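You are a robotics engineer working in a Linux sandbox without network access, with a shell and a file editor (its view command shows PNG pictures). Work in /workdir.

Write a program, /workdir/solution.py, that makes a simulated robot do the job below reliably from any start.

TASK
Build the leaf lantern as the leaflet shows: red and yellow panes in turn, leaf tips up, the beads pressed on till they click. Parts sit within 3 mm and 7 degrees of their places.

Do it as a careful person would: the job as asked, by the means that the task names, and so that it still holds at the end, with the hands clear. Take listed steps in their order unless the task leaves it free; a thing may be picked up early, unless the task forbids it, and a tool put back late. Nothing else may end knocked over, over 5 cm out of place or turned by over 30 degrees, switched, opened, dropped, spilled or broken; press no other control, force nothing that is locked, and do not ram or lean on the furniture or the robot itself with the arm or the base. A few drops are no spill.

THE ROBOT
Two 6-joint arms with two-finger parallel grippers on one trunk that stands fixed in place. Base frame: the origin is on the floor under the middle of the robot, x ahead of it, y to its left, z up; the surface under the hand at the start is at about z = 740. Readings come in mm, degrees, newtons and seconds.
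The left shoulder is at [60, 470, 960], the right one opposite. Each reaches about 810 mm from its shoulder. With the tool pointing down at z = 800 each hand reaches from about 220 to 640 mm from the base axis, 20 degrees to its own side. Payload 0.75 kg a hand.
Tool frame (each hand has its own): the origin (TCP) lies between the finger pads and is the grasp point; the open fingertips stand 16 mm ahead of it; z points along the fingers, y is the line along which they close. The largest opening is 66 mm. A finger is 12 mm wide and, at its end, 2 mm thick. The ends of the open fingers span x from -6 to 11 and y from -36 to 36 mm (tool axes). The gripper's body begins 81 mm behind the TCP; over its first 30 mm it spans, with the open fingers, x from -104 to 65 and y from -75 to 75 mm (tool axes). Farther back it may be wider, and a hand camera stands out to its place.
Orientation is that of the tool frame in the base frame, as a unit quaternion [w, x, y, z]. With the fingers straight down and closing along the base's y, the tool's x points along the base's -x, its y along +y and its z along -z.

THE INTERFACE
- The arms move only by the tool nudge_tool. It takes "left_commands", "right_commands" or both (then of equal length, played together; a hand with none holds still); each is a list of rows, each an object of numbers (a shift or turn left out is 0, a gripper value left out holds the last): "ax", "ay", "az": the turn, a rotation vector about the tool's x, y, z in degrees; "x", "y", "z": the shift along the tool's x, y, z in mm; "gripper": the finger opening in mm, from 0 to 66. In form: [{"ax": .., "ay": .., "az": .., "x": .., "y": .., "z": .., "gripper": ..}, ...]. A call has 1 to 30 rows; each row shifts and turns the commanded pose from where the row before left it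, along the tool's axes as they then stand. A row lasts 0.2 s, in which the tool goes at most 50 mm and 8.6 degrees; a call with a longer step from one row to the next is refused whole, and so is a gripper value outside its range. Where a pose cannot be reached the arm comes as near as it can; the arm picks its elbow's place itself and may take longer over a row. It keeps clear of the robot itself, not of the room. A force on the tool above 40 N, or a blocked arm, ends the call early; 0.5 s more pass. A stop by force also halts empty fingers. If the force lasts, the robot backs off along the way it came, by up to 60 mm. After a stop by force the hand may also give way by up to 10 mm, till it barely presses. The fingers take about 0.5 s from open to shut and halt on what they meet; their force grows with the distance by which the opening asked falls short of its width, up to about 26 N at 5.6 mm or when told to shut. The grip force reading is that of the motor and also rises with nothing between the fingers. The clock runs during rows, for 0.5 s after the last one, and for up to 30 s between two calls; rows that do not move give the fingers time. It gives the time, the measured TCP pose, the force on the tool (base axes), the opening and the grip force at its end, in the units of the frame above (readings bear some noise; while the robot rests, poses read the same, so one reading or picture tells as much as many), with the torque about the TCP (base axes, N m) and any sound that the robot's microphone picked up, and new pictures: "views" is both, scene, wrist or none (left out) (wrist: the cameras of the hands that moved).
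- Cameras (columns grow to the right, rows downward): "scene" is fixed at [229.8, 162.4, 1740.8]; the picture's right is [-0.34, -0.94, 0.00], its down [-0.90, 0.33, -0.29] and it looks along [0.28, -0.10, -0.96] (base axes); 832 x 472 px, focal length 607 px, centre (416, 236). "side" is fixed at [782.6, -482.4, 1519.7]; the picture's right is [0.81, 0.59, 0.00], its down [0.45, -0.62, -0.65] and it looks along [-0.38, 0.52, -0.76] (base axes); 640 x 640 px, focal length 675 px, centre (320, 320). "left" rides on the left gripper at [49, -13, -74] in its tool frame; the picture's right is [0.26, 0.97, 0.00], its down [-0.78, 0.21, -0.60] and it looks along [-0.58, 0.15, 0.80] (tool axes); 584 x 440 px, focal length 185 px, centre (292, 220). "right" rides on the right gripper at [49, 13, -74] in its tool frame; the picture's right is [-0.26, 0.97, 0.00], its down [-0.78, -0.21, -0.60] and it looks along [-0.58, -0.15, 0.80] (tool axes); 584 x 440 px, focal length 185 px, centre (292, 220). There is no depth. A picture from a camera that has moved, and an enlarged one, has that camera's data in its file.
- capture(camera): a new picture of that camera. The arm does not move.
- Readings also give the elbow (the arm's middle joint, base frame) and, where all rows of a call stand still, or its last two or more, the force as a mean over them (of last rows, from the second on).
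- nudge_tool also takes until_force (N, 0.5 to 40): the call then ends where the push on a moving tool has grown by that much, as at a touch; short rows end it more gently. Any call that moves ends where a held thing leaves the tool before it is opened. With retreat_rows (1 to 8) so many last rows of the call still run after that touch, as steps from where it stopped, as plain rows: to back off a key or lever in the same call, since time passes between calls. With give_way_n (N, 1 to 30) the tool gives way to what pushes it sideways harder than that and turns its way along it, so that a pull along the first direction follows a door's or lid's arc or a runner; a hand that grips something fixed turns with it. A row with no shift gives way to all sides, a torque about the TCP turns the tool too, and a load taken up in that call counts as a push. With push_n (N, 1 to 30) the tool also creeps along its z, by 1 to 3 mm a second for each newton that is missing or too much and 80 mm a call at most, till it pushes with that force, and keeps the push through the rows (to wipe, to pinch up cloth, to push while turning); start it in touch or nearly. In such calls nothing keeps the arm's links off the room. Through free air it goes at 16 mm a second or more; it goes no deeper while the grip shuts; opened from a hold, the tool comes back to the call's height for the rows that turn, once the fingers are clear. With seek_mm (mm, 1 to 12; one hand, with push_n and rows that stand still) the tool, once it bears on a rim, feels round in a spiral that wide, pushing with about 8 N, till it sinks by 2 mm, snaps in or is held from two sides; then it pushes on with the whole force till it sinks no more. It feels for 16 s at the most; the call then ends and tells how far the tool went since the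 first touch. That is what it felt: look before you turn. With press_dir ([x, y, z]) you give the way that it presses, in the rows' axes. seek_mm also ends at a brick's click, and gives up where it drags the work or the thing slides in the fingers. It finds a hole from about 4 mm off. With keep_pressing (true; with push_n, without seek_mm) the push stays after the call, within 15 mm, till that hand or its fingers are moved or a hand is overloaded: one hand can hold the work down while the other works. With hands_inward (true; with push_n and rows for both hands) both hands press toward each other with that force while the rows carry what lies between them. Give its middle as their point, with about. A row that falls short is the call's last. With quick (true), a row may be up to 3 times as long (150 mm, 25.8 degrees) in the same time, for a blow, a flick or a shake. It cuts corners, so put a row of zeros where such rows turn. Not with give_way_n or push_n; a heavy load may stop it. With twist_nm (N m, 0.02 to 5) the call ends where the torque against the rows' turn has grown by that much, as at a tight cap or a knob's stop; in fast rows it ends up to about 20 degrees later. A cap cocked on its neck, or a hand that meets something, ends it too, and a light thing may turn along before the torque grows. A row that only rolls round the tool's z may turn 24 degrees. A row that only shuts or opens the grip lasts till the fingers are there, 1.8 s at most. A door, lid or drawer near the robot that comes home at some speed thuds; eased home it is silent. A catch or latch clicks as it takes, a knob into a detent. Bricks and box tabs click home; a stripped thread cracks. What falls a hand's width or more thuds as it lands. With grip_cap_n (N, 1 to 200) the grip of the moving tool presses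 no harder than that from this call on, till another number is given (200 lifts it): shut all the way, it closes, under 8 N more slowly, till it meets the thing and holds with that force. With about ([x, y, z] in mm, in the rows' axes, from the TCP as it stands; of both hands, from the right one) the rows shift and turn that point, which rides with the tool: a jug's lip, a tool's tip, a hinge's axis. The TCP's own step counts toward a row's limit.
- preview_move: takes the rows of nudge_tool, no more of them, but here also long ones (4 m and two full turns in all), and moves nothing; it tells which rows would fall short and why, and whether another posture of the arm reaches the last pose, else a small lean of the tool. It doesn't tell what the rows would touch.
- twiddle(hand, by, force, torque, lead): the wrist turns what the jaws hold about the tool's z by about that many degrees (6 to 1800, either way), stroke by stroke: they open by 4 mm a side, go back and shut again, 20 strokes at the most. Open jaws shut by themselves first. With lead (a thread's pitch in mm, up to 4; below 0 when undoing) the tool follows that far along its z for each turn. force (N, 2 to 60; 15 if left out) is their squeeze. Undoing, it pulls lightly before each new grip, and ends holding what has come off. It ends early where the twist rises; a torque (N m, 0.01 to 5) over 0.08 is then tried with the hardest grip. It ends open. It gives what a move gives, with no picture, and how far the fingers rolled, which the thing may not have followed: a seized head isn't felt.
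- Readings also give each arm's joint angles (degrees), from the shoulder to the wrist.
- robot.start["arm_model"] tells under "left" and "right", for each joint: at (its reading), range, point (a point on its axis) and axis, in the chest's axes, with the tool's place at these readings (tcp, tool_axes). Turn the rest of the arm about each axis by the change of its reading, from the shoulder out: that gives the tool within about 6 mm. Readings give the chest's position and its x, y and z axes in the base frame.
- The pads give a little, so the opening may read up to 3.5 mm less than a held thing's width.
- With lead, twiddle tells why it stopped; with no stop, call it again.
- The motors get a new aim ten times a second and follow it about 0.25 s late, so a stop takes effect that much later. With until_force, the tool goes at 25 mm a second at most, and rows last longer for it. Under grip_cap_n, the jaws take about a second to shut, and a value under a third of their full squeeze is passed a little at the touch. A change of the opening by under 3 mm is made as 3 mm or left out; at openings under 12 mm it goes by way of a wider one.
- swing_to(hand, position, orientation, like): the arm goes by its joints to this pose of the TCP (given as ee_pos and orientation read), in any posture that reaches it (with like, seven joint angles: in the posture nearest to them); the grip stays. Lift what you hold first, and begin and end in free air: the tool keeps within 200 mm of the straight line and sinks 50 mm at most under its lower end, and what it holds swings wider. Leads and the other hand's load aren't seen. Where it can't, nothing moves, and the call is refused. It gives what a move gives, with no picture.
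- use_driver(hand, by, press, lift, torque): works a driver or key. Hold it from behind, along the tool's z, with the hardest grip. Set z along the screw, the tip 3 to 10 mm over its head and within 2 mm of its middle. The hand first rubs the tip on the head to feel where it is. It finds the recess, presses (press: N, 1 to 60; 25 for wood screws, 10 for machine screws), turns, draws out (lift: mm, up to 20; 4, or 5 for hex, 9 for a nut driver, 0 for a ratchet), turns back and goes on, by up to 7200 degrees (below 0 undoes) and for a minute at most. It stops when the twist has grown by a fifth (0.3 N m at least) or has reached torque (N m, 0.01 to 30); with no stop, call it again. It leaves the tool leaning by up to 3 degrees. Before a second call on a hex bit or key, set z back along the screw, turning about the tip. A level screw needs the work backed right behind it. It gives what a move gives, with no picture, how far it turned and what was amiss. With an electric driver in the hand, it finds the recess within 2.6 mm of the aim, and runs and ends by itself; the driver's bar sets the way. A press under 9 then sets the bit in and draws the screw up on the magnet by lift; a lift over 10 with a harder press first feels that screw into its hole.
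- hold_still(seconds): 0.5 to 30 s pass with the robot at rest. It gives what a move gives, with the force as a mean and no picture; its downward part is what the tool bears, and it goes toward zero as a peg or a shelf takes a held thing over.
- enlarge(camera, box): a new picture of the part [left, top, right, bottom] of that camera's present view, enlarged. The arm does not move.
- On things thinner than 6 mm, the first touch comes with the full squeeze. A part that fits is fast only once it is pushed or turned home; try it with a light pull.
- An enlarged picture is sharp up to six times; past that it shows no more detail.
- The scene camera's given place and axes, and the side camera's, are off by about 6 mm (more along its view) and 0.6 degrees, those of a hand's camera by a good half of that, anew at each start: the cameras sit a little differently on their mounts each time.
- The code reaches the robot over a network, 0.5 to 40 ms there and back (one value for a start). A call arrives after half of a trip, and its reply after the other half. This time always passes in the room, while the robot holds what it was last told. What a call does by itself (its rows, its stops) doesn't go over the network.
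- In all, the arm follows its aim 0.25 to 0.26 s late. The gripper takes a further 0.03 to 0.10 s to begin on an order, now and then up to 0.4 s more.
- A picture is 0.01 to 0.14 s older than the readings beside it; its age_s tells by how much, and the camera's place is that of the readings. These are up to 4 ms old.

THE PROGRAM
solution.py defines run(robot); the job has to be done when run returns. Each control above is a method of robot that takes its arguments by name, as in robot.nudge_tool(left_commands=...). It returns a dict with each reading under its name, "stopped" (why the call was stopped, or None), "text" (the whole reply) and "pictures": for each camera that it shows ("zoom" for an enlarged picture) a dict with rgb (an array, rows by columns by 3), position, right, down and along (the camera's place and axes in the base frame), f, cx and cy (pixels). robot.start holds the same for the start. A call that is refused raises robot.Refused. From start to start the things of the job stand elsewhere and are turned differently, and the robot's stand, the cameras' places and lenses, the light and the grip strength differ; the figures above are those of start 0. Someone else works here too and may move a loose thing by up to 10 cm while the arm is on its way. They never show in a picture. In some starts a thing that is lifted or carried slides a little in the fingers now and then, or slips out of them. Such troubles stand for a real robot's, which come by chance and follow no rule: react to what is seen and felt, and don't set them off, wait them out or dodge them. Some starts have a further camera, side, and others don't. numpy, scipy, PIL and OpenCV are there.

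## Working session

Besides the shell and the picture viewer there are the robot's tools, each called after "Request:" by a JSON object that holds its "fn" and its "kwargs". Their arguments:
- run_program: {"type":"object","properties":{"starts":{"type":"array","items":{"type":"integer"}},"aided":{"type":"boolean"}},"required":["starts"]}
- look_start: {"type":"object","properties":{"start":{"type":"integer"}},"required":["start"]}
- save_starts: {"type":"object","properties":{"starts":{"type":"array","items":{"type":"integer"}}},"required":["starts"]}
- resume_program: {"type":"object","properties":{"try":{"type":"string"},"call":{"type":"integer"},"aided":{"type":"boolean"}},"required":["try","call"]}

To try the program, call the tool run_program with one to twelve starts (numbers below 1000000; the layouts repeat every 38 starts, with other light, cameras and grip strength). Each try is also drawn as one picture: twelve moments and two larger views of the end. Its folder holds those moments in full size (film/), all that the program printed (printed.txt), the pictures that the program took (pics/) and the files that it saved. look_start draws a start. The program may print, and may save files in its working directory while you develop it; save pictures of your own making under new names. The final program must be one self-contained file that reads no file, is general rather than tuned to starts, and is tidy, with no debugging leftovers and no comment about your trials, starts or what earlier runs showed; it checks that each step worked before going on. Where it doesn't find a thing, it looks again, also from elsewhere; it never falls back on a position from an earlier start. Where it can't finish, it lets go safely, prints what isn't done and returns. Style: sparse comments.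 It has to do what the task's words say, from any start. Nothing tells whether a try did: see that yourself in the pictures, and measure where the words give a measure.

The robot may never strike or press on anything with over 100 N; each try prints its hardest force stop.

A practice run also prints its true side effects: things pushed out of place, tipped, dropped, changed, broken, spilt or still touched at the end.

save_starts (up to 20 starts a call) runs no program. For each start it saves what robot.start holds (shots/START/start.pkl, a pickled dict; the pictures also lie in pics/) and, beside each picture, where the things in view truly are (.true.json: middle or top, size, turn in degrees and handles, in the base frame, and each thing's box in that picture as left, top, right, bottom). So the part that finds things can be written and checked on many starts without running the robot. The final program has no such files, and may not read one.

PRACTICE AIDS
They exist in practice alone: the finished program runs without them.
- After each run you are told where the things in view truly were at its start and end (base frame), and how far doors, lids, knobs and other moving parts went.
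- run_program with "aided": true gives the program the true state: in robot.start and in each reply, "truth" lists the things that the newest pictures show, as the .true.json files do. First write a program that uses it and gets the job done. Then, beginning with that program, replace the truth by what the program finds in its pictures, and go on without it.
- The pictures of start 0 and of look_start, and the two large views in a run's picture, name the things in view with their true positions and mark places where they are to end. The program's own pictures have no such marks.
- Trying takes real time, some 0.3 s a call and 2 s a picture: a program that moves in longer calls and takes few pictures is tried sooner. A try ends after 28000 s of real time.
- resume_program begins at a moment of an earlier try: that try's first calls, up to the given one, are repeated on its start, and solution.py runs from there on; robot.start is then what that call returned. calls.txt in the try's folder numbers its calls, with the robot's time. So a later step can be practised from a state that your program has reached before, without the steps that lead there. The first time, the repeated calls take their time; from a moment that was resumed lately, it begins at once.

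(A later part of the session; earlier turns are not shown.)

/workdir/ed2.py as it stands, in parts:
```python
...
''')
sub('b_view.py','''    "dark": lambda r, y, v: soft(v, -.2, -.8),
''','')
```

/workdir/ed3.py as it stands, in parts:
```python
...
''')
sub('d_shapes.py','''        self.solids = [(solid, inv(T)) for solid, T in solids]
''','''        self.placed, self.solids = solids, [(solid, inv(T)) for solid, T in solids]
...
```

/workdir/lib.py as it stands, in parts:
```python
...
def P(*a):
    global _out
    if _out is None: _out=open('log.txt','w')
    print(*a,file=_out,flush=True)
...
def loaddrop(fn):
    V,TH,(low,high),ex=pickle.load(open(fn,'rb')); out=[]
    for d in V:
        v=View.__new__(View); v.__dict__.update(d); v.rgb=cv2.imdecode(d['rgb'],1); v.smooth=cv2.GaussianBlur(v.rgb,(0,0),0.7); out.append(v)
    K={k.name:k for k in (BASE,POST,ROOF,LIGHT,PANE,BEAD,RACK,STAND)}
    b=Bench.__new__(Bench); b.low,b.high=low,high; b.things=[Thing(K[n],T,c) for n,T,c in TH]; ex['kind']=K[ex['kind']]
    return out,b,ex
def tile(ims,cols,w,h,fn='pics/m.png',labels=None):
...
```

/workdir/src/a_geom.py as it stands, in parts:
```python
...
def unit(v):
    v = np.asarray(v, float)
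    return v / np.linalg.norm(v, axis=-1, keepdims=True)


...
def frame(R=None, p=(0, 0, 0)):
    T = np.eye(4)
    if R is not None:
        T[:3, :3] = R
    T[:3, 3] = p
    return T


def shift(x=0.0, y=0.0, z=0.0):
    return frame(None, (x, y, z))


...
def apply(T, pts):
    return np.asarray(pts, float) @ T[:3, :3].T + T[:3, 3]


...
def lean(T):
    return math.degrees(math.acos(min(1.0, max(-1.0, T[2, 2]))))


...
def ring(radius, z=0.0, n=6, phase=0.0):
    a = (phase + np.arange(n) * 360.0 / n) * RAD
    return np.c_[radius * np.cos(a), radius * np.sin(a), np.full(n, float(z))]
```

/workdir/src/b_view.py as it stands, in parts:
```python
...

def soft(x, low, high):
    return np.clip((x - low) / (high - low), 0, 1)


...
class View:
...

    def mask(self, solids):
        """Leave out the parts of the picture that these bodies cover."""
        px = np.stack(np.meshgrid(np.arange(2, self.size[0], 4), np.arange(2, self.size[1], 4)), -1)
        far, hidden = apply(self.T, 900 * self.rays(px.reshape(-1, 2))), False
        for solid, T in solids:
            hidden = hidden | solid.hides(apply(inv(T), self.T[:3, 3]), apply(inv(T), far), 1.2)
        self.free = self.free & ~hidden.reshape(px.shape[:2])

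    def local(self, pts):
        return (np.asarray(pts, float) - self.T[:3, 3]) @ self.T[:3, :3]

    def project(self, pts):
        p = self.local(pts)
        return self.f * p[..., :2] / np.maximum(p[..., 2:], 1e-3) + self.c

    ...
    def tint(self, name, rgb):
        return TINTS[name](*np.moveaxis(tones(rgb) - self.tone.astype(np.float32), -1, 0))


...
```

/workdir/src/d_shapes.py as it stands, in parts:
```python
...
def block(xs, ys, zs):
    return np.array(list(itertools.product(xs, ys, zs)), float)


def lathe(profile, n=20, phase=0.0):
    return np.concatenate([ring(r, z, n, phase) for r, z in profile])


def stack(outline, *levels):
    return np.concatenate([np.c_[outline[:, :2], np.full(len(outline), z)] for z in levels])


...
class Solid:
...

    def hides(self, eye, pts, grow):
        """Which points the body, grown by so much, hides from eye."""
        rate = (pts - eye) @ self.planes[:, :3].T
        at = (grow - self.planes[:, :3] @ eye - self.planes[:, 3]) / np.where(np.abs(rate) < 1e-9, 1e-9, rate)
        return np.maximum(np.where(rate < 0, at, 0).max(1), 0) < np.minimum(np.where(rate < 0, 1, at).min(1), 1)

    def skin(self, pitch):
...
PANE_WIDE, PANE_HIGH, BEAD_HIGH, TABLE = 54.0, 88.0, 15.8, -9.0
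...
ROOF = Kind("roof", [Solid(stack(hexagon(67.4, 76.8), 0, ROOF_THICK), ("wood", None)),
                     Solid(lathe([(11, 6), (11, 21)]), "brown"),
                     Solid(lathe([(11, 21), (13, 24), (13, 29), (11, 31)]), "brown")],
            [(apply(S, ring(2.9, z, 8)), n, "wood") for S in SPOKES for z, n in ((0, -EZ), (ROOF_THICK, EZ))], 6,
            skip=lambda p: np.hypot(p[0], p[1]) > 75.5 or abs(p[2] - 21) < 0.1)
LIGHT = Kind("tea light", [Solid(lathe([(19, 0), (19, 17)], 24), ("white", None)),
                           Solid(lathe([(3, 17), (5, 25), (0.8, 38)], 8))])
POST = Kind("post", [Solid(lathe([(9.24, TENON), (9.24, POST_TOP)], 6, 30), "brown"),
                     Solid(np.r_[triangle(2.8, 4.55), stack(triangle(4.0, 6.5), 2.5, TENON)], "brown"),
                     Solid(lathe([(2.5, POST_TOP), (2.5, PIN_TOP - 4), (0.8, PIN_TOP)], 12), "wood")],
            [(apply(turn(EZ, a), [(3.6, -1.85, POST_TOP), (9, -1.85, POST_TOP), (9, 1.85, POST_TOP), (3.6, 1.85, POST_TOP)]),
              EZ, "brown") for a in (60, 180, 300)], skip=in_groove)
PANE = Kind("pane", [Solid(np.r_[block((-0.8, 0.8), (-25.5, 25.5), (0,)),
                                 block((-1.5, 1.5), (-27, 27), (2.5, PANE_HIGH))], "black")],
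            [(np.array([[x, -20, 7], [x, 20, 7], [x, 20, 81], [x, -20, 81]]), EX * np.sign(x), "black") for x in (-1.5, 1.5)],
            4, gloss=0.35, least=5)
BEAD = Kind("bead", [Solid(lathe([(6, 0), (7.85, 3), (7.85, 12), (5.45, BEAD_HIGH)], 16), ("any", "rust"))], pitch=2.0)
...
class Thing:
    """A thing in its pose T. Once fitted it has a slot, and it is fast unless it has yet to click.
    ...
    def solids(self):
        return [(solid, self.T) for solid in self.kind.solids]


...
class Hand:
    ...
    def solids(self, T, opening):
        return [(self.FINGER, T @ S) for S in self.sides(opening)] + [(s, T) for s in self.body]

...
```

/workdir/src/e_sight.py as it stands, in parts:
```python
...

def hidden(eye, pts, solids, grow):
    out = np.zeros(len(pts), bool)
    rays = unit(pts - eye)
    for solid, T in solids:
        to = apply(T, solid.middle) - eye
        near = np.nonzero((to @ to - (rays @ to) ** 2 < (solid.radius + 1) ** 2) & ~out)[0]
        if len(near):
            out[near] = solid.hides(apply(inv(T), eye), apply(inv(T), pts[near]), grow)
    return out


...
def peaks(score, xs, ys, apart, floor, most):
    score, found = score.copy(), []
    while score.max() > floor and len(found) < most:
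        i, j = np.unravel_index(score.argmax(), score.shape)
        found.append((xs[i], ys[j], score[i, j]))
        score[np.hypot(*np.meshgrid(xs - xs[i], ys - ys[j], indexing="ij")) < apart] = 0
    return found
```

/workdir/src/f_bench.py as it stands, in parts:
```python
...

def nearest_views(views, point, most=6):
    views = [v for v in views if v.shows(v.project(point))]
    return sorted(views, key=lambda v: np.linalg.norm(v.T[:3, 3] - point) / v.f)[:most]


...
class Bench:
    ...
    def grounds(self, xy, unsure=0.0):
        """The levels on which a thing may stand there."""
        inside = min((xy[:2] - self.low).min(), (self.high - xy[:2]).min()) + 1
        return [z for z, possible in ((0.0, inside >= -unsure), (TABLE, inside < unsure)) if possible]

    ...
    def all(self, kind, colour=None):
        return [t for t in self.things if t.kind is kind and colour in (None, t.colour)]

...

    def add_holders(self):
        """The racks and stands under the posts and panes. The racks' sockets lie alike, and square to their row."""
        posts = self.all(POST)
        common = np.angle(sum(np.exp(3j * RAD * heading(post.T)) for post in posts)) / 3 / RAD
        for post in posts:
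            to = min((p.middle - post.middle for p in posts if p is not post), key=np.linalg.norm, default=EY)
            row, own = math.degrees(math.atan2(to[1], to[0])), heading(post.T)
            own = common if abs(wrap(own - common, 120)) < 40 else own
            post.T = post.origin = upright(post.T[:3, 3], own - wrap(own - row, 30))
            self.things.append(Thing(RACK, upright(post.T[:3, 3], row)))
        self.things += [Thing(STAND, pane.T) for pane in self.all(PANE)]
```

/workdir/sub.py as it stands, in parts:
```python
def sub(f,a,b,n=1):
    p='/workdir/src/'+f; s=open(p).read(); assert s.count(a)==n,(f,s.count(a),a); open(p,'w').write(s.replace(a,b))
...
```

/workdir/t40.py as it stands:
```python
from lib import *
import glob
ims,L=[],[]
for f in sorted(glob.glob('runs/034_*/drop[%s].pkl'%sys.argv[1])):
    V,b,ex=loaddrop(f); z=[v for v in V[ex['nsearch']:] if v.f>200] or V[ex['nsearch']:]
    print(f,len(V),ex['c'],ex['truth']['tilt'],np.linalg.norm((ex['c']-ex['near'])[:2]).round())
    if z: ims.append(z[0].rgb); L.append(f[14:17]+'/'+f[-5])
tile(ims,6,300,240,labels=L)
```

View /workdir/pics/m.png

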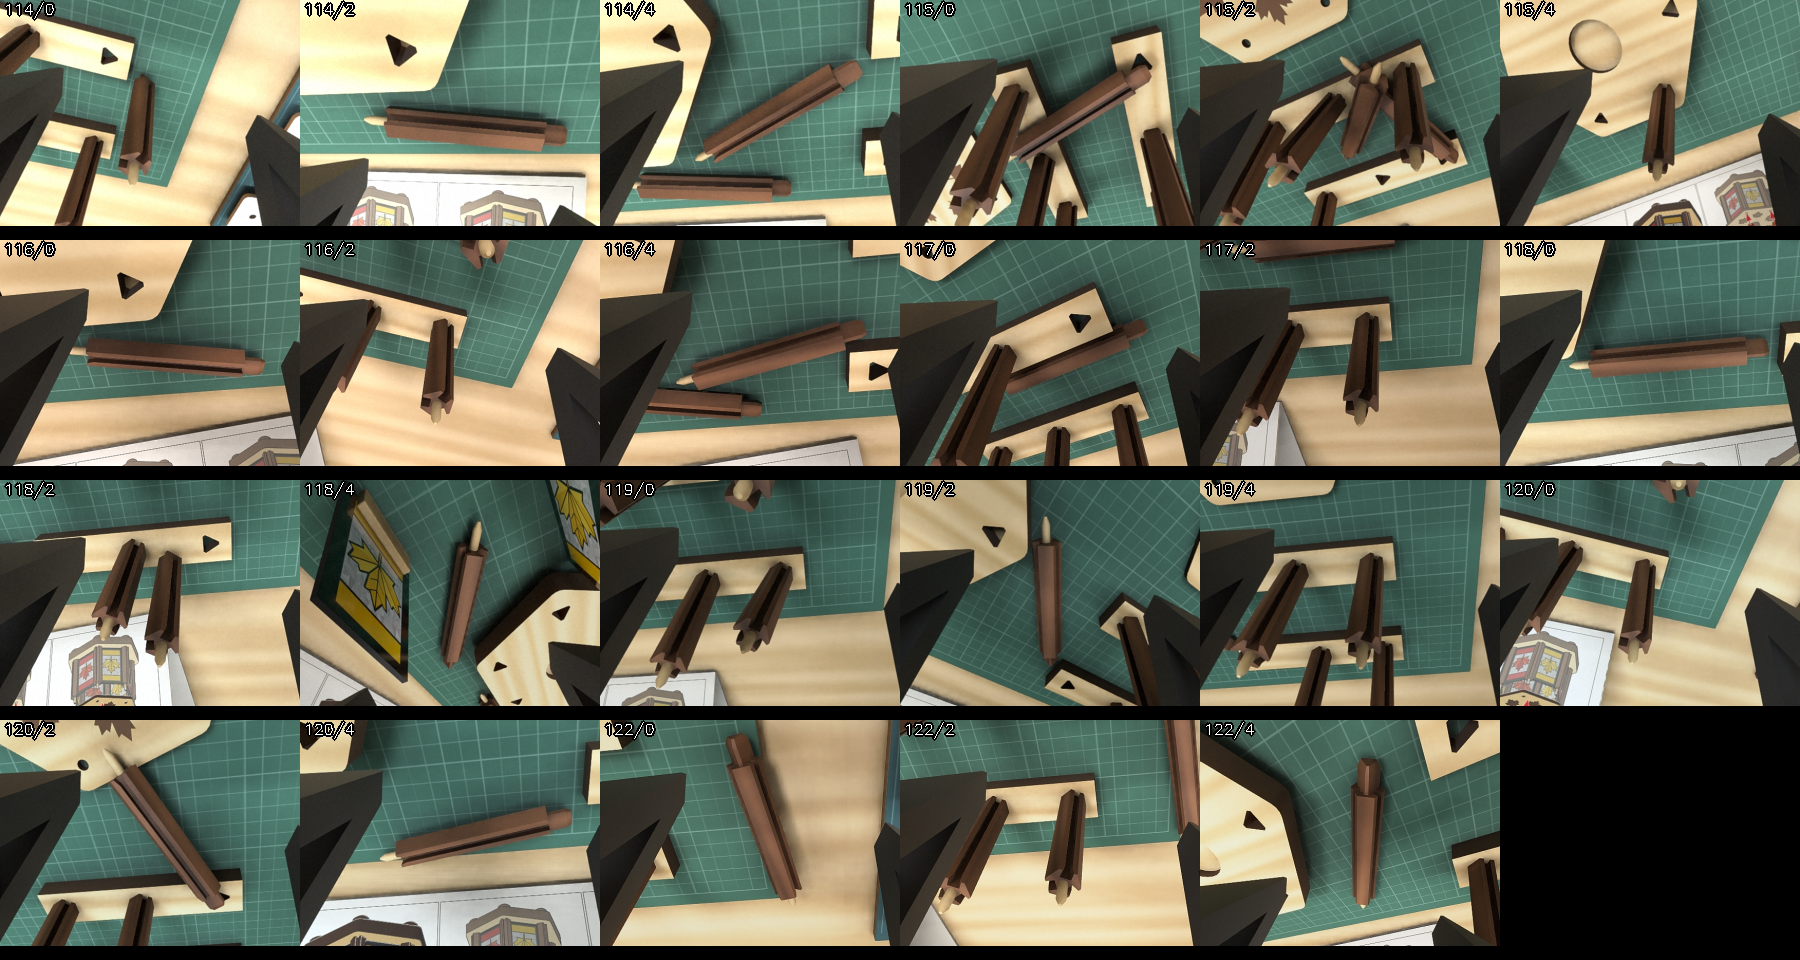

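```bash
cd /workdir && python3 t40.py 135; grep -A12 Traceback runs/034_start117/log.txt | cut -c1-200
```

```text
runs/034_start114/drop1.pkl 12 [ 583.25 -135.8    26.  ] 90 297.0
runs/034_start114/drop3.pkl 12 [ 434.25 -192.8     1.  ] 90 215.0
runs/034_start114/drop5.pkl 12 [ 494.25 -113.8    15.  ] 90 195.0
runs/034_start115/drop1.pkl 12 [ 494.25 -214.8     9.  ] 100 269.0
runs/034_start115/drop3.pkl 12 [450.25 -43.8   44.  ] 0 196.0
runs/034_start115/drop5.pkl 12 [ 358.25 -134.8     1.  ] 90 139.0
runs/034_start116/drop1.pkl 12 [530.25  54.2    1.  ] 90 60.0
runs/034_start116/drop3.pkl 12 [456.25  12.2   15.  ] 90 100.0
runs/034_start116/drop5.pkl 12 [542.25  59.2    4.  ] 90 109.0
runs/034_start117/drop1.pkl 12 [ 453.25 -229.8    44.  ] 4 233.0
runs/034_start117/drop3.pkl 12 [ 448.25 -137.8    15.  ] 90 104.0
runs/034_start117/drop5.pkl 12 [ 502.25 -313.8     1.  ] 90 268.0
runs/034_start118/drop1.pkl 12 [ 625.25 -186.8     6.  ] 98 380.0
runs/034_start118/drop3.pkl 12 [456.25 -20.8   27.  ] 90 117.0
runs/034_start118/drop5.pkl 12 [430.25   3.2   10.  ] 92 158.0
runs/034_start119/drop1.pkl 12 [ 496.25 -140.8     9.  ] 80 195.0
runs/034_start119/drop3.pkl 12 [ 477.25 -175.8    14.  ] 86 131.0
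runs/034_start119/drop5.pkl 12 [ 518.25 -155.8    11.  ] 87 133.0
runs/034_start120/drop1.pkl 12 [ 557.25 -165.8    44.  ] 4 273.0
runs/034_start120/drop3.pkl 12 [ 477.25 -108.8     9.  ] 90 176.0
runs/034_start120/drop5.pkl 12 [542.25  68.2    1.  ] 90 136.0
runs/034_start122/drop1.pkl 12 [ 607.25 -315.8    44.  ] 4 380.0
runs/034_start122/drop3.pkl 12 [ 661.25 -202.8     1.  ] 91 301.0
runs/034_start122/drop5.pkl 12 [ 612.25 -103.8    10.  ] 90 132.0
Traceback (most recent call last):
  File "solution.py", line 33, in run0
    views=job.sweep((*near[:2],20)+ring(35,0,3),[])
  File "/workdir/src/i_job.py", line 142, in sweep
    if arm := self.go_see(point + ring(9), FAR, unlike(seen, 65)):
              ~~~~~~~~~~~^^^^^^^^^^^^^^^^^^^^^^^^^^^^^^^^^^^^^^^^
  File "/workdir/src/i_job.py", line 100, in go_see
    self.travel(*found, 66)
    ~~~~~~~~~~~^^^^^^^^^^^^
  File "/workdir/src/i_job.py", line 81, in travel
    self.moved(arm, arm.follow(path, grip=opening, pause=1))
    ~~~~~~~~~~^^^^^^^^^^^^^^^^^^^^^^^^^^^^^^^^^^^^^^^^^^^^^^
  File "/workdir/src/i_job.py", line 62, in moved
```

View /workdir/pics/m.png

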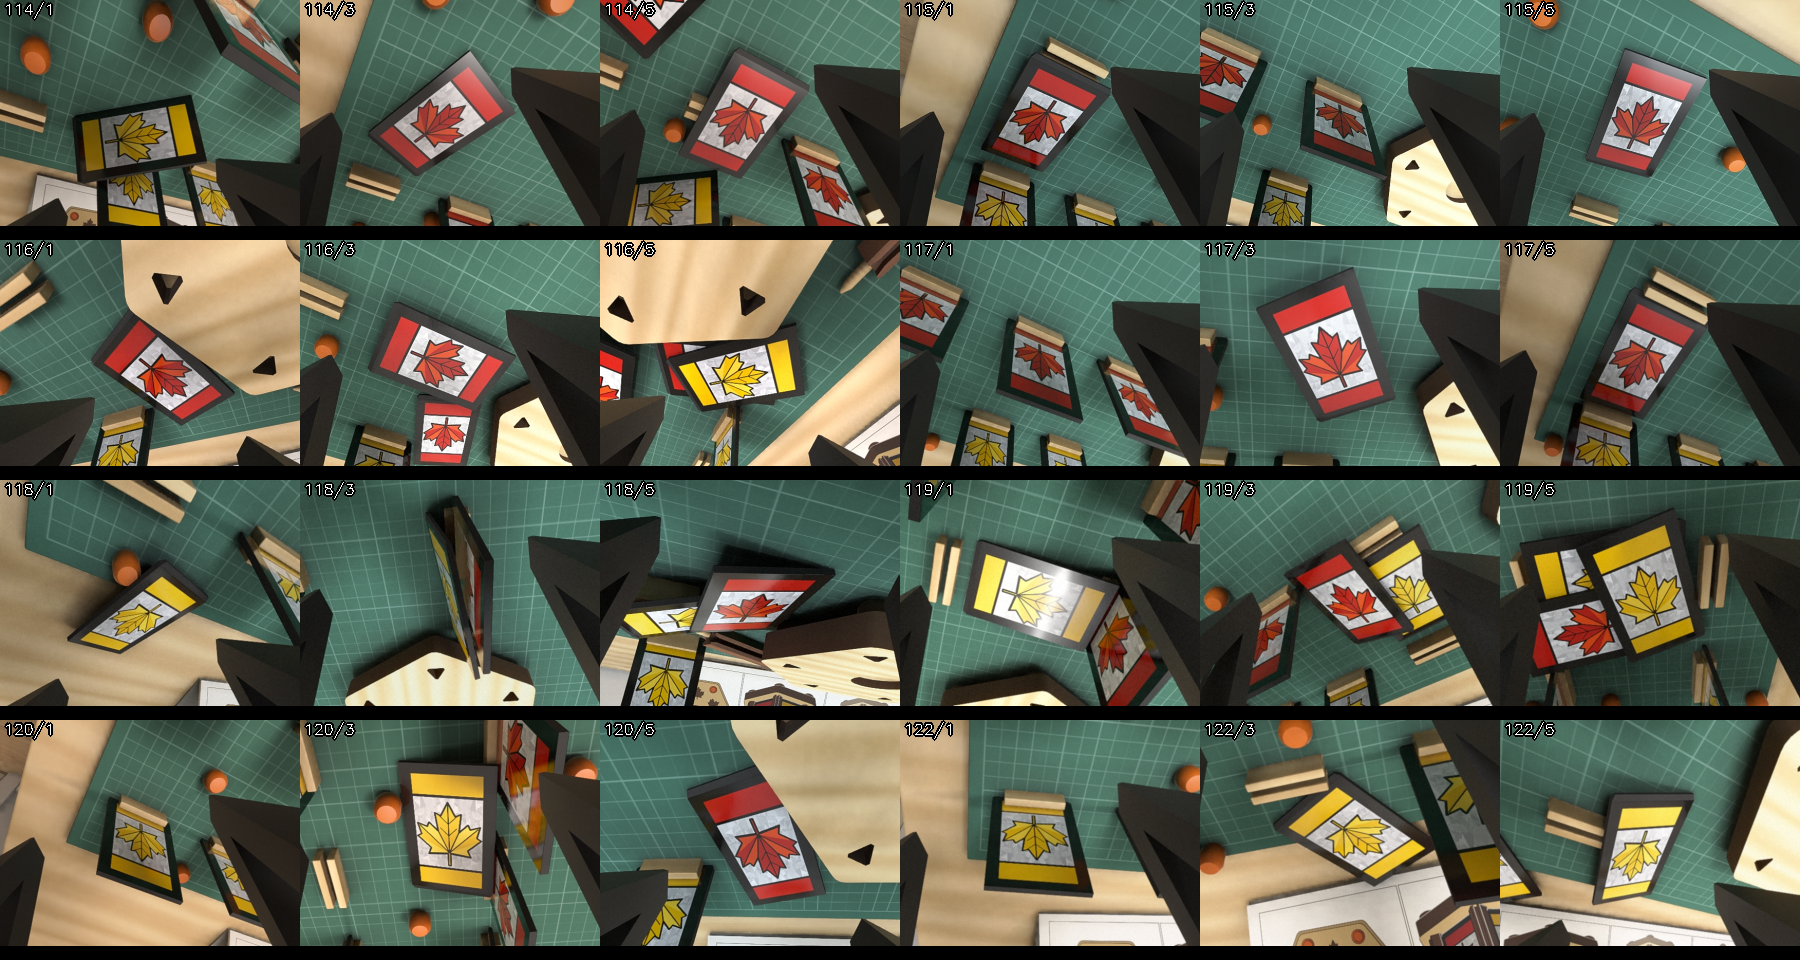

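```bash
cd /workdir && cp -r src src_bak7 && cat sub.py && cat > e1.py <<'E'
from sub import *
sub('d_shapes.py','''    def hides(self, eye, pts, grow):
        """Which points the body, grown by so much, hides from eye."""
        rate = (pts - eye) @ self.planes[:, :3].T
        at = (grow - self.planes[:, :3] @ eye - self.planes[:, 3]) / np.where(np.abs(rate) < 1e-9, 1e-9, rate)
        return np.maximum(np.where(rate < 0, at, 0).max(1), 0) < np.minimum(np.where(rate < 0, 1, at).min(1), 1)
''','''    def blocks(self, eye, pts, grow):
        """At what share of the way from eye to each point the body, grown by so much, is met; 1 if it isn't."""
        rate = (pts - eye) @ self.planes[:, :3].T
        at = (grow - self.planes[:, :3] @ eye - self.planes[:, 3]) / np.where(np.abs(rate) < 1e-9, 1e-9, rate)
        entry = np.maximum(np.where(rate < 0, at, 0).max(1), 0)
        return np.where(entry < np.minimum(np.where(rate < 0, 1, at).min(1), 1), entry, 1)
''')
sub('e_sight.py','''def hidden(eye, pts, solids, grow):
    out = np.zeros(len(pts), bool)
    rays = unit(pts - eye)
    for solid, T in solids:
        to = apply(T, solid.middle) - eye
        near = np.nonzero((to @ to - (rays @ to) ** 2 < (solid.radius + 1) ** 2) & ~out)[0]
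        if len(near):
            out[near] = solid.hides(apply(inv(T), eye), apply(inv(T), pts[near]), grow)
    return out
''','''def free_share(eye, pts, solids, grow):
    """What share of the way from eye to each point is clear of these bodies."""
    share, rays = np.ones(len(pts)), unit(pts - eye)
    for solid, T in solids:
        to = apply(T, solid.middle) - eye
        near = np.nonzero(to @ to - (rays @ to) ** 2 < (solid.radius + max(grow, 1)) ** 2)[0]
        if len(near):
            share[near] = np.minimum(share[near], solid.blocks(apply(inv(T), eye), apply(inv(T), pts[near]), grow))
    return share


def hidden(eye, pts, solids, grow):
    return free_share(eye, pts, solids, grow) < 1
''')
sub('b_view.py','''    def mask(self, solids):
        """Leave out the parts of the picture that these bodies cover."""
        px = np.stack(np.meshgrid(np.arange(2, self.size[0], 4), np.arange(2, self.size[1], 4)), -1)
        far, hidden = apply(self.T, 900 * self.rays(px.reshape(-1, 2))), False
        for solid, T in solids:
            hidden = hidden | solid.hides(apply(inv(T), self.T[:3, 3]), apply(inv(T), far), 1.2)
        self.free = self.free & ~hidden.reshape(px.shape[:2])
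''','''    def depths(self, solids, grow):
        """For each cell of 4 by 4 pixels, how far along the view these bodies are."""
        px = np.stack(np.meshgrid(np.arange(2, self.size[0], 4), np.arange(2, self.size[1], 4)), -1)
        far = apply(self.T, HORIZON * self.rays(px.reshape(-1, 2)))
        return HORIZON * free_share(self.T[:3, 3], far, solids, grow).reshape(px.shape[:2])

    def mask(self, solids):
        """Leave out the parts of the picture that these bodies cover."""
        self.free = self.free & (self.depths(solids, 1.2) == HORIZON)
''')
sub('b_view.py','''def soft(x, low, high):''','''HORIZON = 900.0


def soft(x, low, high):''')
open('src/e_sight.py','a').write('''

class Haze:
    """How much points in space have a colour in all the views, but for what the known things hide or account for."""

    def __init__(self, views, colour, solids, alike):
        self.layers = []
        for view in views:
            depth = view.depths(solids, 1.5) * view.free * (view.depths(alike, 2.5) == HORIZON)
            depth = np.kron(depth, np.ones((4, 4)))[:view.size[1], :view.size[0]]
            depth[[0, -1]] = depth[:, [0, -1]] = 0
            self.layers.append((view, depth, np.log(1 + 9 * view.tint(colour, view.smooth))))

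    def __call__(self, pts):
        total, seen, flat = 0, 0, pts.reshape(-1, 3)
        for view, depth, level in self.layers:
            p = view.local(flat)
            far = np.maximum(p[:, 2], 1e-3)
            u, v = (np.clip(view.f * p[:, k] / far + view.c[k] + 0.5, 0, view.size[k] - 1).astype(int) for k in (0, 1))
            weight = (far < depth[v, u]) * np.minimum(1, 220 / far) ** 3
            total, seen = total + weight * level[v, u], seen + weight
        return ((np.exp(total / (seen + 0.15)) - 1) / 9 * soft(seen, 0.6, 1.6)).reshape(pts.shape[:-1])


def seek(score, point):
    """The pose near a point, turned any way, that scores highest, and its score; by breeding from the best."""
    random = np.random.default_rng(0)
    R, p = Rotation.from_quat(random.normal(size=(5000, 4))).as_matrix(), point + 12 * random.normal(size=(5000, 3))
    for spread in 0.72 ** np.arange(10):
        scores = score(R, p)
        best = np.argsort(-scores)[:int(15 + 120 * spread)].repeat(15)
        steps = spread * random.normal(size=(len(best), 6)) * random.random((len(best), 1))
        top = frame(R[best[0]], p[best[0]]), scores[best[0]]
        R, p = Rotation.from_rotvec(0.4 * steps[:, 3:]).as_matrix() @ R[best], p[best] + 12 * steps[:, :3]
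    return top
''')
sub('f_bench.py','''def nearest_views(''','''# For a thing that lies anyhow: points that have a colour, and points near them that haven't.
Patch = collections.namedtuple("Patch", "colour inside outside")
PATCHES = {
    POST: [Patch("brown", np.r_[block((0,), (0,), (3, 9)), lathe([(3, z) for z in range(16, 100, 20)], 3)],
                 np.r_[lathe([(14, z) for z in range(5, 100, 23)], 4), block((0,), (0,), (-6, 108))])],
    PANE: [Patch(None, np.r_[block((0,), (-16, 0, 16), (13, 75)), block((0,), (-11, 11), (33.5, 43)), block((0,), (0,), (40, 55))],
                 np.r_[block((0,), (-24, 24), (13, 44, 75)), block((0,), (-10, 10), (3, 24, 57, 63, 85))])],
    ROOF: [Patch("brown", lathe([(6, 14), (6, 27)], 4), np.r_[ring(19, 24), block((0,), (0,), (-4, 39))]),
           Patch("wood", np.r_[ring(62, 3, 12), ring(18, 3, 4)], ring(85, 3, 12))],
    LIGHT: [Patch("white", lathe([(14, 4), (14, 13)]), np.r_[ring(26, 8), ring(12, -8), ring(12, 26)])],
    BEAD: [Patch("orange", lathe([(3, 5), (3, 11)], 3), np.r_[ring(13, 8), block((0,), (0,), (-5, 21))])],
}


def nearest_views(''')
sub('f_bench.py','''    def add_holders(self):''','''    def hazes(self, views, kind, colour, but=None):
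        alike = [s for t in self.all(kind, colour) if t is not but for s in t.solids]
        return [Haze(views, patch.colour or colour, self.solids(but), alike) for patch in PATCHES[kind]]

    def match_patches(self, kind, hazes, point):
        """The pose near a point in which a thing's patches of colour match best, and how well."""
        centre = PATCHES[kind][0].inside.mean(0)

        def score(R, p):
            def placed(pts):
                return (pts - centre) @ R.transpose(0, 2, 1) + p[:, None]

            match = [haze(placed(patch.inside)).mean(1) - haze(placed(patch.outside)).mean(1)
                     for haze, patch in zip(hazes, PATCHES[kind])]
            return np.mean(match, 0) - 0.05 * np.maximum(0, min(self.grounds(point, 50)) - 2 - placed(kind.points)[..., 2].min(1))

        T, match = seek(score, point)
        return T @ shift(*-centre), match

    def find_fallen(self, views, kind, colour):
        """A thing of a kind, not known yet, that lies anyhow and anywhere."""
        xs, ys = (np.arange(a - 70, b + 70, 5.0) for a, b in zip(self.low, self.high))
        zs, hazes = np.arange(TABLE + 1, 150, 5.0), self.hazes(views, kind, colour)
        volume = ndimage.gaussian_filter(hazes[0](np.stack(np.meshgrid(xs, ys, zs, indexing="ij"), -1)), 1.2)
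        volume -= ndimage.gaussian_filter(volume, 4)
        found = []
        for x, y, value in peaks(volume.max(2), xs, ys, 25, 0.03, 6):
            point = np.array([x, y, zs[volume[xs == x][0, ys == y].argmax()]])
            T, match = self.match_patches(kind, self.hazes(nearest_views(views, point), kind, colour), point)
            P('   fallen', point, round(value, 2), apply(T, kind.middle), round(lean(T)), round(match, 2))  # dev
            found.append((match, Thing(kind, T, colour)))
        return max(found, key=lambda f: f[0], default=None)

    def add_holders(self):''')
E
python3 e1.py && cat > t41.py <<'E'
from lib import *
import lib,glob
lib.P=print
ims,L=[],[]
for f in sorted(glob.glob('runs/034_*/drop[%s].pkl'%sys.argv[1])):
    V,b,ex=loaddrop(f); W=[v for v in V if v.f<200]; z=[v for v in V[ex['nsearch']:] if v.f>200] or V[ex['nsearch']:]
    # stand-ins of earlier drops are wrong in pose
    t=time.time(); print(f,ex['c'],ex['truth']['tilt'])
    r=b.find_fallen(W,ex['kind'],ex['colour']); print('  time',round(time.time()-t,1), r and np.linalg.norm(r[1].middle-ex['c']).round(1))
    if r:
        v=z[0]; im=v.rgb.copy(); th=r[1]
        for q in v.project(apply(th.T,th.kind.at)): cv2.circle(im,tuple(q.astype(int).tolist()),2,(0,255,255),-1)
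        cv2.circle(im,tuple(v.project(apply(th.T,(0,0,th.kind.points[:,2].max()))).astype(int).tolist()),7,(255,0,255),-1)
        ims.append(im); L.append(f[14:17]+'/'+f[-5]+' %.2f'%r[0])
tile(ims,6,300,240,labels=L)
E
python3 t41.py 135 2>&1 | cut -c1-150 | head -150
```

```text
def sub(f,a,b,n=1):
    p='/workdir/src/'+f; s=open(p).read(); assert s.count(a)==n,(f,s.count(a),a); open(p,'w').write(s.replace(a,b))
def between(f,a,b,new):
    """replace from the start of a up to (not including) b"""
    p='/workdir/src/'+f; s=open(p).read(); assert s.count(a)==1,(f,s.count(a),a); i=s.index(a); j=s.index(b,i) if b else len(s); open(p,'w').write(s[:i]+new+s[j:])
runs/034_start114/drop1.pkl [ 583.25 -135.8    26.  ] 90
   fallen [ 563. -111.   22.] 0.27 [ 585.08 -133.55   28.84] 92 0.39
   fallen [ 598. -161.   27.] 0.24 [ 605.57 -165.93   26.39] 90 0.39
   fallen [ 578. -131.   22.] 0.24 [ 583.15 -135.09   30.97] 91 0.44
   fallen [ 593. -111.   -8.] 0.17 [ 581.43 -136.91   27.67] 89 0.5
   fallen [578. -91.  -3.] 0.12 [ 565.69 -114.21   28.25] 91 0.4
   fallen [598. -71.  -8.] 0.1 [ 563.61 -103.43   40.61] 54 0.24
  time 1.8 2.7
runs/034_start114/drop3.pkl [ 434.25 -192.8     1.  ] 90
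   fallen [ 433. -196.    2.] 0.49 [ 432.29 -191.65    3.  ] 91 0.93
   fallen [ 403. -181.    2.] 0.38 [ 433.2  -191.34    5.87] 90 0.87
   fallen [ 463. -206.    2.] 0.33 [ 464.66 -207.04    7.46] 81 0.49
   fallen [ 478. -116.  147.] 0.1 [ 476.63 -110.52  149.22] 33 0.24
   fallen [ 523. -231.   92.] 0.09 [ 506.51 -224.45   78.47] 42 0.25
   fallen [ 398. -156.   22.] 0.07 [ 406.86 -173.62    3.69] 92 0.42
  time 1.3 3.0
runs/034_start114/drop5.pkl [ 494.25 -113.8    15.  ] 90
   fallen [ 463. -116.   17.] 0.41 [ 458.72 -110.28   15.58] 87 0.46
   fallen [ 458. -211.    7.] 0.39 [ 458.66 -199.3     5.81] 86 0.34
   fallen [ 528. -111.   17.] 0.37 [ 494.64 -112.77   18.39] 93 0.63
   fallen [ 493. -111.   22.] 0.24 [ 496.5  -113.2    17.19] 88 0.74
   fallen [ 408. -181.   -8.] 0.24 [ 434.33 -193.52    5.13] 96 0.38
   fallen [703. -51.  32.] 0.16 [703.97 -59.15  33.99] 89 0.27
  time 2.0 3.2
runs/034_start115/drop1.pkl [ 494.25 -214.8     9.  ] 100
   fallen [ 492. -214.   12.] 0.51 [ 495.45 -214.72   10.82] 98 0.86
   fallen [ 527. -209.    2.] 0.38 [ 494.55 -212.96   11.3 ] 81 0.72
   fallen [ 467. -214.   17.] 0.37 [ 495.31 -215.34   11.46] 98 0.81
   fallen [ 527. -234.    7.] 0.15 [ 496.03 -214.58   10.57] 95 0.85
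   fallen [ 547. -269.   82.] 0.12 [ 560.96 -274.03   94.28] 134 0.23
   fallen [ 567. -284.  102.] 0.09 [ 576.39 -293.12  116.26] 45 0.25
  time 1.2 2.2
runs/034_start115/drop3.pkl [450.25 -43.8   44.  ] 0
   fallen [ 462. -224.   17.] 0.34 [ 457.78 -215.67   17.02] 55 0.34
   fallen [ 527. -209.    7.] 0.34 [ 532.54 -205.9     7.15] 88 0.3
   fallen [587. -99.  -8.] 0.21 [ 590.71 -102.47   -2.93] 93 0.19
   fallen [ 462. -199.   17.] 0.18 [ 472.04 -221.63   17.24] 89 0.34
   fallen [562. -94.  -8.] 0.17 [568.15 -93.62   2.92] 83 0.17
   fallen [ 527. -234.   -3.] 0.17 [ 522.05 -212.5     6.62] 74 0.26
  time 1.6 181.1
runs/034_start115/drop5.pkl [ 358.25 -134.8     1.  ] 90
   fallen [ 392. -134.    2.] 0.39 [ 358.03 -131.88    3.91] 90 0.53
   fallen [ 467. -204.   12.] 0.35 [ 467.23 -196.     28.1 ] 97 0.34
   fallen [ 357. -134.    2.] 0.34 [ 357.5  -134.71    3.47] 89 0.7
   fallen [ 327. -144.    2.] 0.26 [ 357.04 -134.71    3.46] 88 0.66
   fallen [ 462. -229.   17.] 0.23 [ 456.96 -223.14   19.23] 63 0.28
   fallen [ 527. -204.    2.] 0.21 [ 533.35 -209.85    5.84] 93 0.23
  time 1.4 2.6
runs/034_start116/drop1.pkl [530.25  54.2    1.  ] 90
   fallen [532.  57.   2.] 0.48 [532.    54.86   4.87] 88 0.91
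   fallen [507.  42.  -8.] 0.44 [529.41  54.58   3.76] 90 0.82
   fallen [562.  67.   2.] 0.37 [528.75  56.2    3.4 ] 90 0.67
   fallen [577.  47.  -8.] 0.18 [556.11  63.52   2.07] 91 0.63
   fallen [492.  62.   2.] 0.13 [528.7   51.81   5.76] 91 0.74
   fallen [477.  -8.  57.] 0.09 [484.59  28.8   24.32] 91 0.27
  time 1.6 4.3
runs/034_start116/drop3.pkl [456.25  12.2   15.  ] 90
   fallen [502.  42.   2.] 0.39 [505.72  46.46   3.44] 93 0.4
   fallen [462. -18.  17.] 0.36 [458.23  15.37  14.89] 91 0.75
   fallen [462.  12.  17.] 0.33 [457.39  13.83  15.05] 95 0.77
   fallen [462.  47.  17.] 0.33 [457.09  13.49  14.5 ] 94 0.76
   fallen [552.  82.   7.] 0.27 [543.26  75.79   7.05] 87 0.26
   fallen [437. -18.  17.] 0.14 [456.71  13.84  16.78] 93 0.87
  time 1.5 2.5
runs/034_start116/drop5.pkl [542.25  59.2    4.  ] 90
   fallen [547.  62.   7.] 0.35 [545.01  60.58   4.57] 85 0.7
   fallen [572.  77.   7.] 0.34 [570.61  83.96   6.29] 97 0.46
   fallen [517.  42.   7.] 0.34 [522.3   37.9    5.73] 88 0.42
   fallen [557.  97.   7.] 0.15 [561.63  79.31   7.83] 89 0.51
   fallen [587.  57.  -8.] 0.09 [542.32  65.29   9.46] 100 0.51
   fallen [512.  67.  -8.] 0.09 [515.58  47.16   9.38] 96 0.39
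  time 1.7 3.1
runs/034_start117/drop1.pkl [ 453.25 -229.8    44.  ] 4
   fallen [ 452. -228.   42.] 0.23 [ 453.73 -230.71   44.15] 8 0.5
   fallen [667. -93.  47.] 0.15 [672.27 -91.08  38.68] 129 0.31
   fallen [ 502. -278.  117.] 0.09 [ 480.48 -255.58   91.67] 42 0.21
   fallen [ 642. -103.   67.] 0.08 [668.75 -93.48  40.6 ] 53 0.32
   fallen [ 522. -293.  147.] 0.06 [ 513.19 -286.43  120.2 ] 46 0.17
   fallen [ 427. -263.   -8.] 0.06 [ 457.46 -226.06   39.42] 82 0.22
  time 1.1 1.0
runs/034_start117/drop3.pkl [ 448.25 -137.8    15.  ] 90
   fallen [ 417. -148.   17.] 0.32 [ 424.26 -150.16   18.25] 99 0.48
   fallen [ 482. -133.   17.] 0.29 [ 485.52 -127.67   22.73] 71 0.28
   fallen [ 442. -138.   22.] 0.18 [ 448.33 -139.82   14.87] 87 0.56
   fallen [667. -93.  47.] 0.17 [672.21 -88.5   41.17] 127 0.32
   fallen [ 467. -113.   17.] 0.16 [ 445.38 -140.08   16.26] 95 0.54
   fallen [ 432. -168.   17.] 0.14 [ 424.29 -149.17   18.52] 97 0.38
  time 1.8 2.0
runs/034_start117/drop5.pkl [ 502.25 -313.8     1.  ] 90
   fallen [ 417. -148.   12.] 0.5 [ 422.98 -151.13   16.57] 71 0.47
   fallen [ 477. -128.   17.] 0.5 [ 467.02 -119.71   21.65] 69 0.42
   fallen [ 502. -313.    2.] 0.49 [ 503.73 -313.48    2.88] 90 0.87
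   fallen [ 542. -318.   -8.] 0.48 [ 529.79 -312.64    3.36] 90 0.65
   fallen [ 467. -318.    2.] 0.36 [ 499.03 -312.48    3.  ] 88 0.56
   fallen [ 432. -168.   17.] 0.25 [ 423.49 -152.2    15.84] 75 0.49
  time 2.0 2.4
runs/034_start118/drop1.pkl [ 625.25 -186.8     6.  ] 98
   fallen [ 622. -189.    7.] 0.33 [ 626.15 -186.41    6.59] 84 0.64
   fallen [ 597. -179.   12.] 0.31 [ 591.55 -175.36   10.82] 88 0.43
   fallen [ 662. -194.   -3.] 0.29 [ 650.92 -195.2     5.22] 80 0.47
   fallen [ 602. -154.   -8.] 0.14 [ 597.59 -168.15    8.19] 93 0.38
   fallen [ 647. -214.   12.] 0.12 [ 626.17 -186.53    7.58] 82 0.64
   fallen [ 577. -164.   77.] 0.09 [ 579.41 -165.65   73.86] 143 0.21
  time 1.7 1.2
runs/034_start118/drop3.pkl [456.25 -20.8   27.  ] 90
   fallen [447.  11.  32.] 0.1 [448.53   4.84  30.66] 92 0.14
   fallen [462. -54.  32.] 0.1 [460.64 -61.9   36.39] 93 0.18
   fallen [482. -74.  67.] 0.06 [476.99 -62.08  62.88] 142 0.14
   fallen [602. -34.  -8.] 0.05 [593.65 -26.28   3.98] 78 0.07
   fallen [597.  66.  -8.] 0.05 [597.63  78.93   0.2 ] 91 0.07
   fallen [592.  26.  -8.] 0.05 [600.39  20.46   0.35] 88 0.07
  time 1.5 42.4
runs/034_start118/drop5.pkl [430.25   3.2   10.  ] 92
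   fallen [432.   6.   7.] 0.36 [432.02   6.72  10.63] 91 0.68
   fallen [397.   6.  12.] 0.33 [402.87   7.79  11.57] 88 0.54
   fallen [462.   6.   7.] 0.3 [431.64   5.53   9.9 ] 92 0.63
   fallen [677.  61.  37.] 0.12 [682.46  61.43  33.27] 71 0.27
   fallen [467. -29.  47.] 0.11 [463.73  -3.13  15.19] 80 0.33
   fallen [437. -19.  -8.] 0.1 [430.61   6.43  10.5 ] 92 0.68
  time 2.1 3.3
runs/034_start119/drop1.pkl [ 496.25 -140.8     9.  ] 80
   fallen [ 527. -138.    7.] 0.39 [ 533.33 -143.94    5.7 ] 85 0.41
   fallen [ 497. -138.   12.] 0.23 [ 495.85 -141.43    9.92] 81 0.5
   fallen [ 462. -138.   17.] 0.13 [ 496.06 -141.24    9.96] 82 0.5
   fallen [ 527. -163.    2.] 0.06 [ 497.3  -139.47   10.61] 99 0.44
   fallen [597. -83.  -8.] 0.06 [576.64 -88.05  14.85] 73 0.07
   fallen [ 512. -268.   -8.] 0.06 [ 504.6  -255.33   10.7 ] 89 0.08
  time 2.4 1.2
runs/034_start119/drop3.pkl [ 477.25 -175.8    14.  ] 86
   fallen [ 477. -178.   12.] 0.45 [ 475.13 -176.49   15.04] 88 0.9
   fallen [ 507. -173.   12.] 0.42 [ 475.33 -175.91   13.99] 82 0.8
   fallen [ 442. -188.   12.] 0.37 [ 449.97 -177.57   16.09] 92 0.69
   fallen [ 442. -163.   22.] 0.21 [ 449.41 -178.67   16.74] 91 0.7
   fallen [677. -98.  52.] 0.08 [689.38 -86.45  39.52] 71 0.37
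   fallen [ 542. -233.  147.] 0.08 [ 537.06 -239.06  149.18] 28 0.22
  time 1.8 2.5
runs/034_start119/drop5.pkl [ 518.25 -155.8    11.  ] 87
   fallen [ 517. -158.   12.] 0.42 [ 517.52 -152.36   12.79] 90 0.66
   fallen [ 517. -188.   12.] 0.34 [ 516.97 -154.52    9.64] 91 0.66
   fallen [ 467. -143.    7.] 0.28 [ 513.26 -151.44   18.23] 79 0.32
   fallen [ 507. -123.   12.] 0.25 [ 517.42 -154.2    12.14] 89 0.66
   fallen [ 542. -183.    7.] 0.21 [ 517.34 -154.22   10.01] 90 0.64
   fallen [ 467. -118.   27.] 0.08 [ 459.1  -132.8    17.34] 113 0.35
  time 2.1 2.1
runs/034_start120/drop1.pkl [ 557.25 -165.8    44.  ] 4
   fallen [ 557. -163.   42.] 0.35 [ 560.53 -167.37   44.48] 1 0.61
   fallen [ 572. -183.   67.] 0.13 [ 560.56 -165.52   68.33] 175 0.49
   fallen [ 637. -178.   42.] 0.11 [ 591.92 -173.51   28.83] 42 0.22
   fallen [ 592. -168.   22.] 0.1 [ 560.23 -167.96   45.65] 7 0.59
   fallen [ 497. -148.   77.] 0.1 [ 548.24 -164.69   52.09] 68 0.43
```

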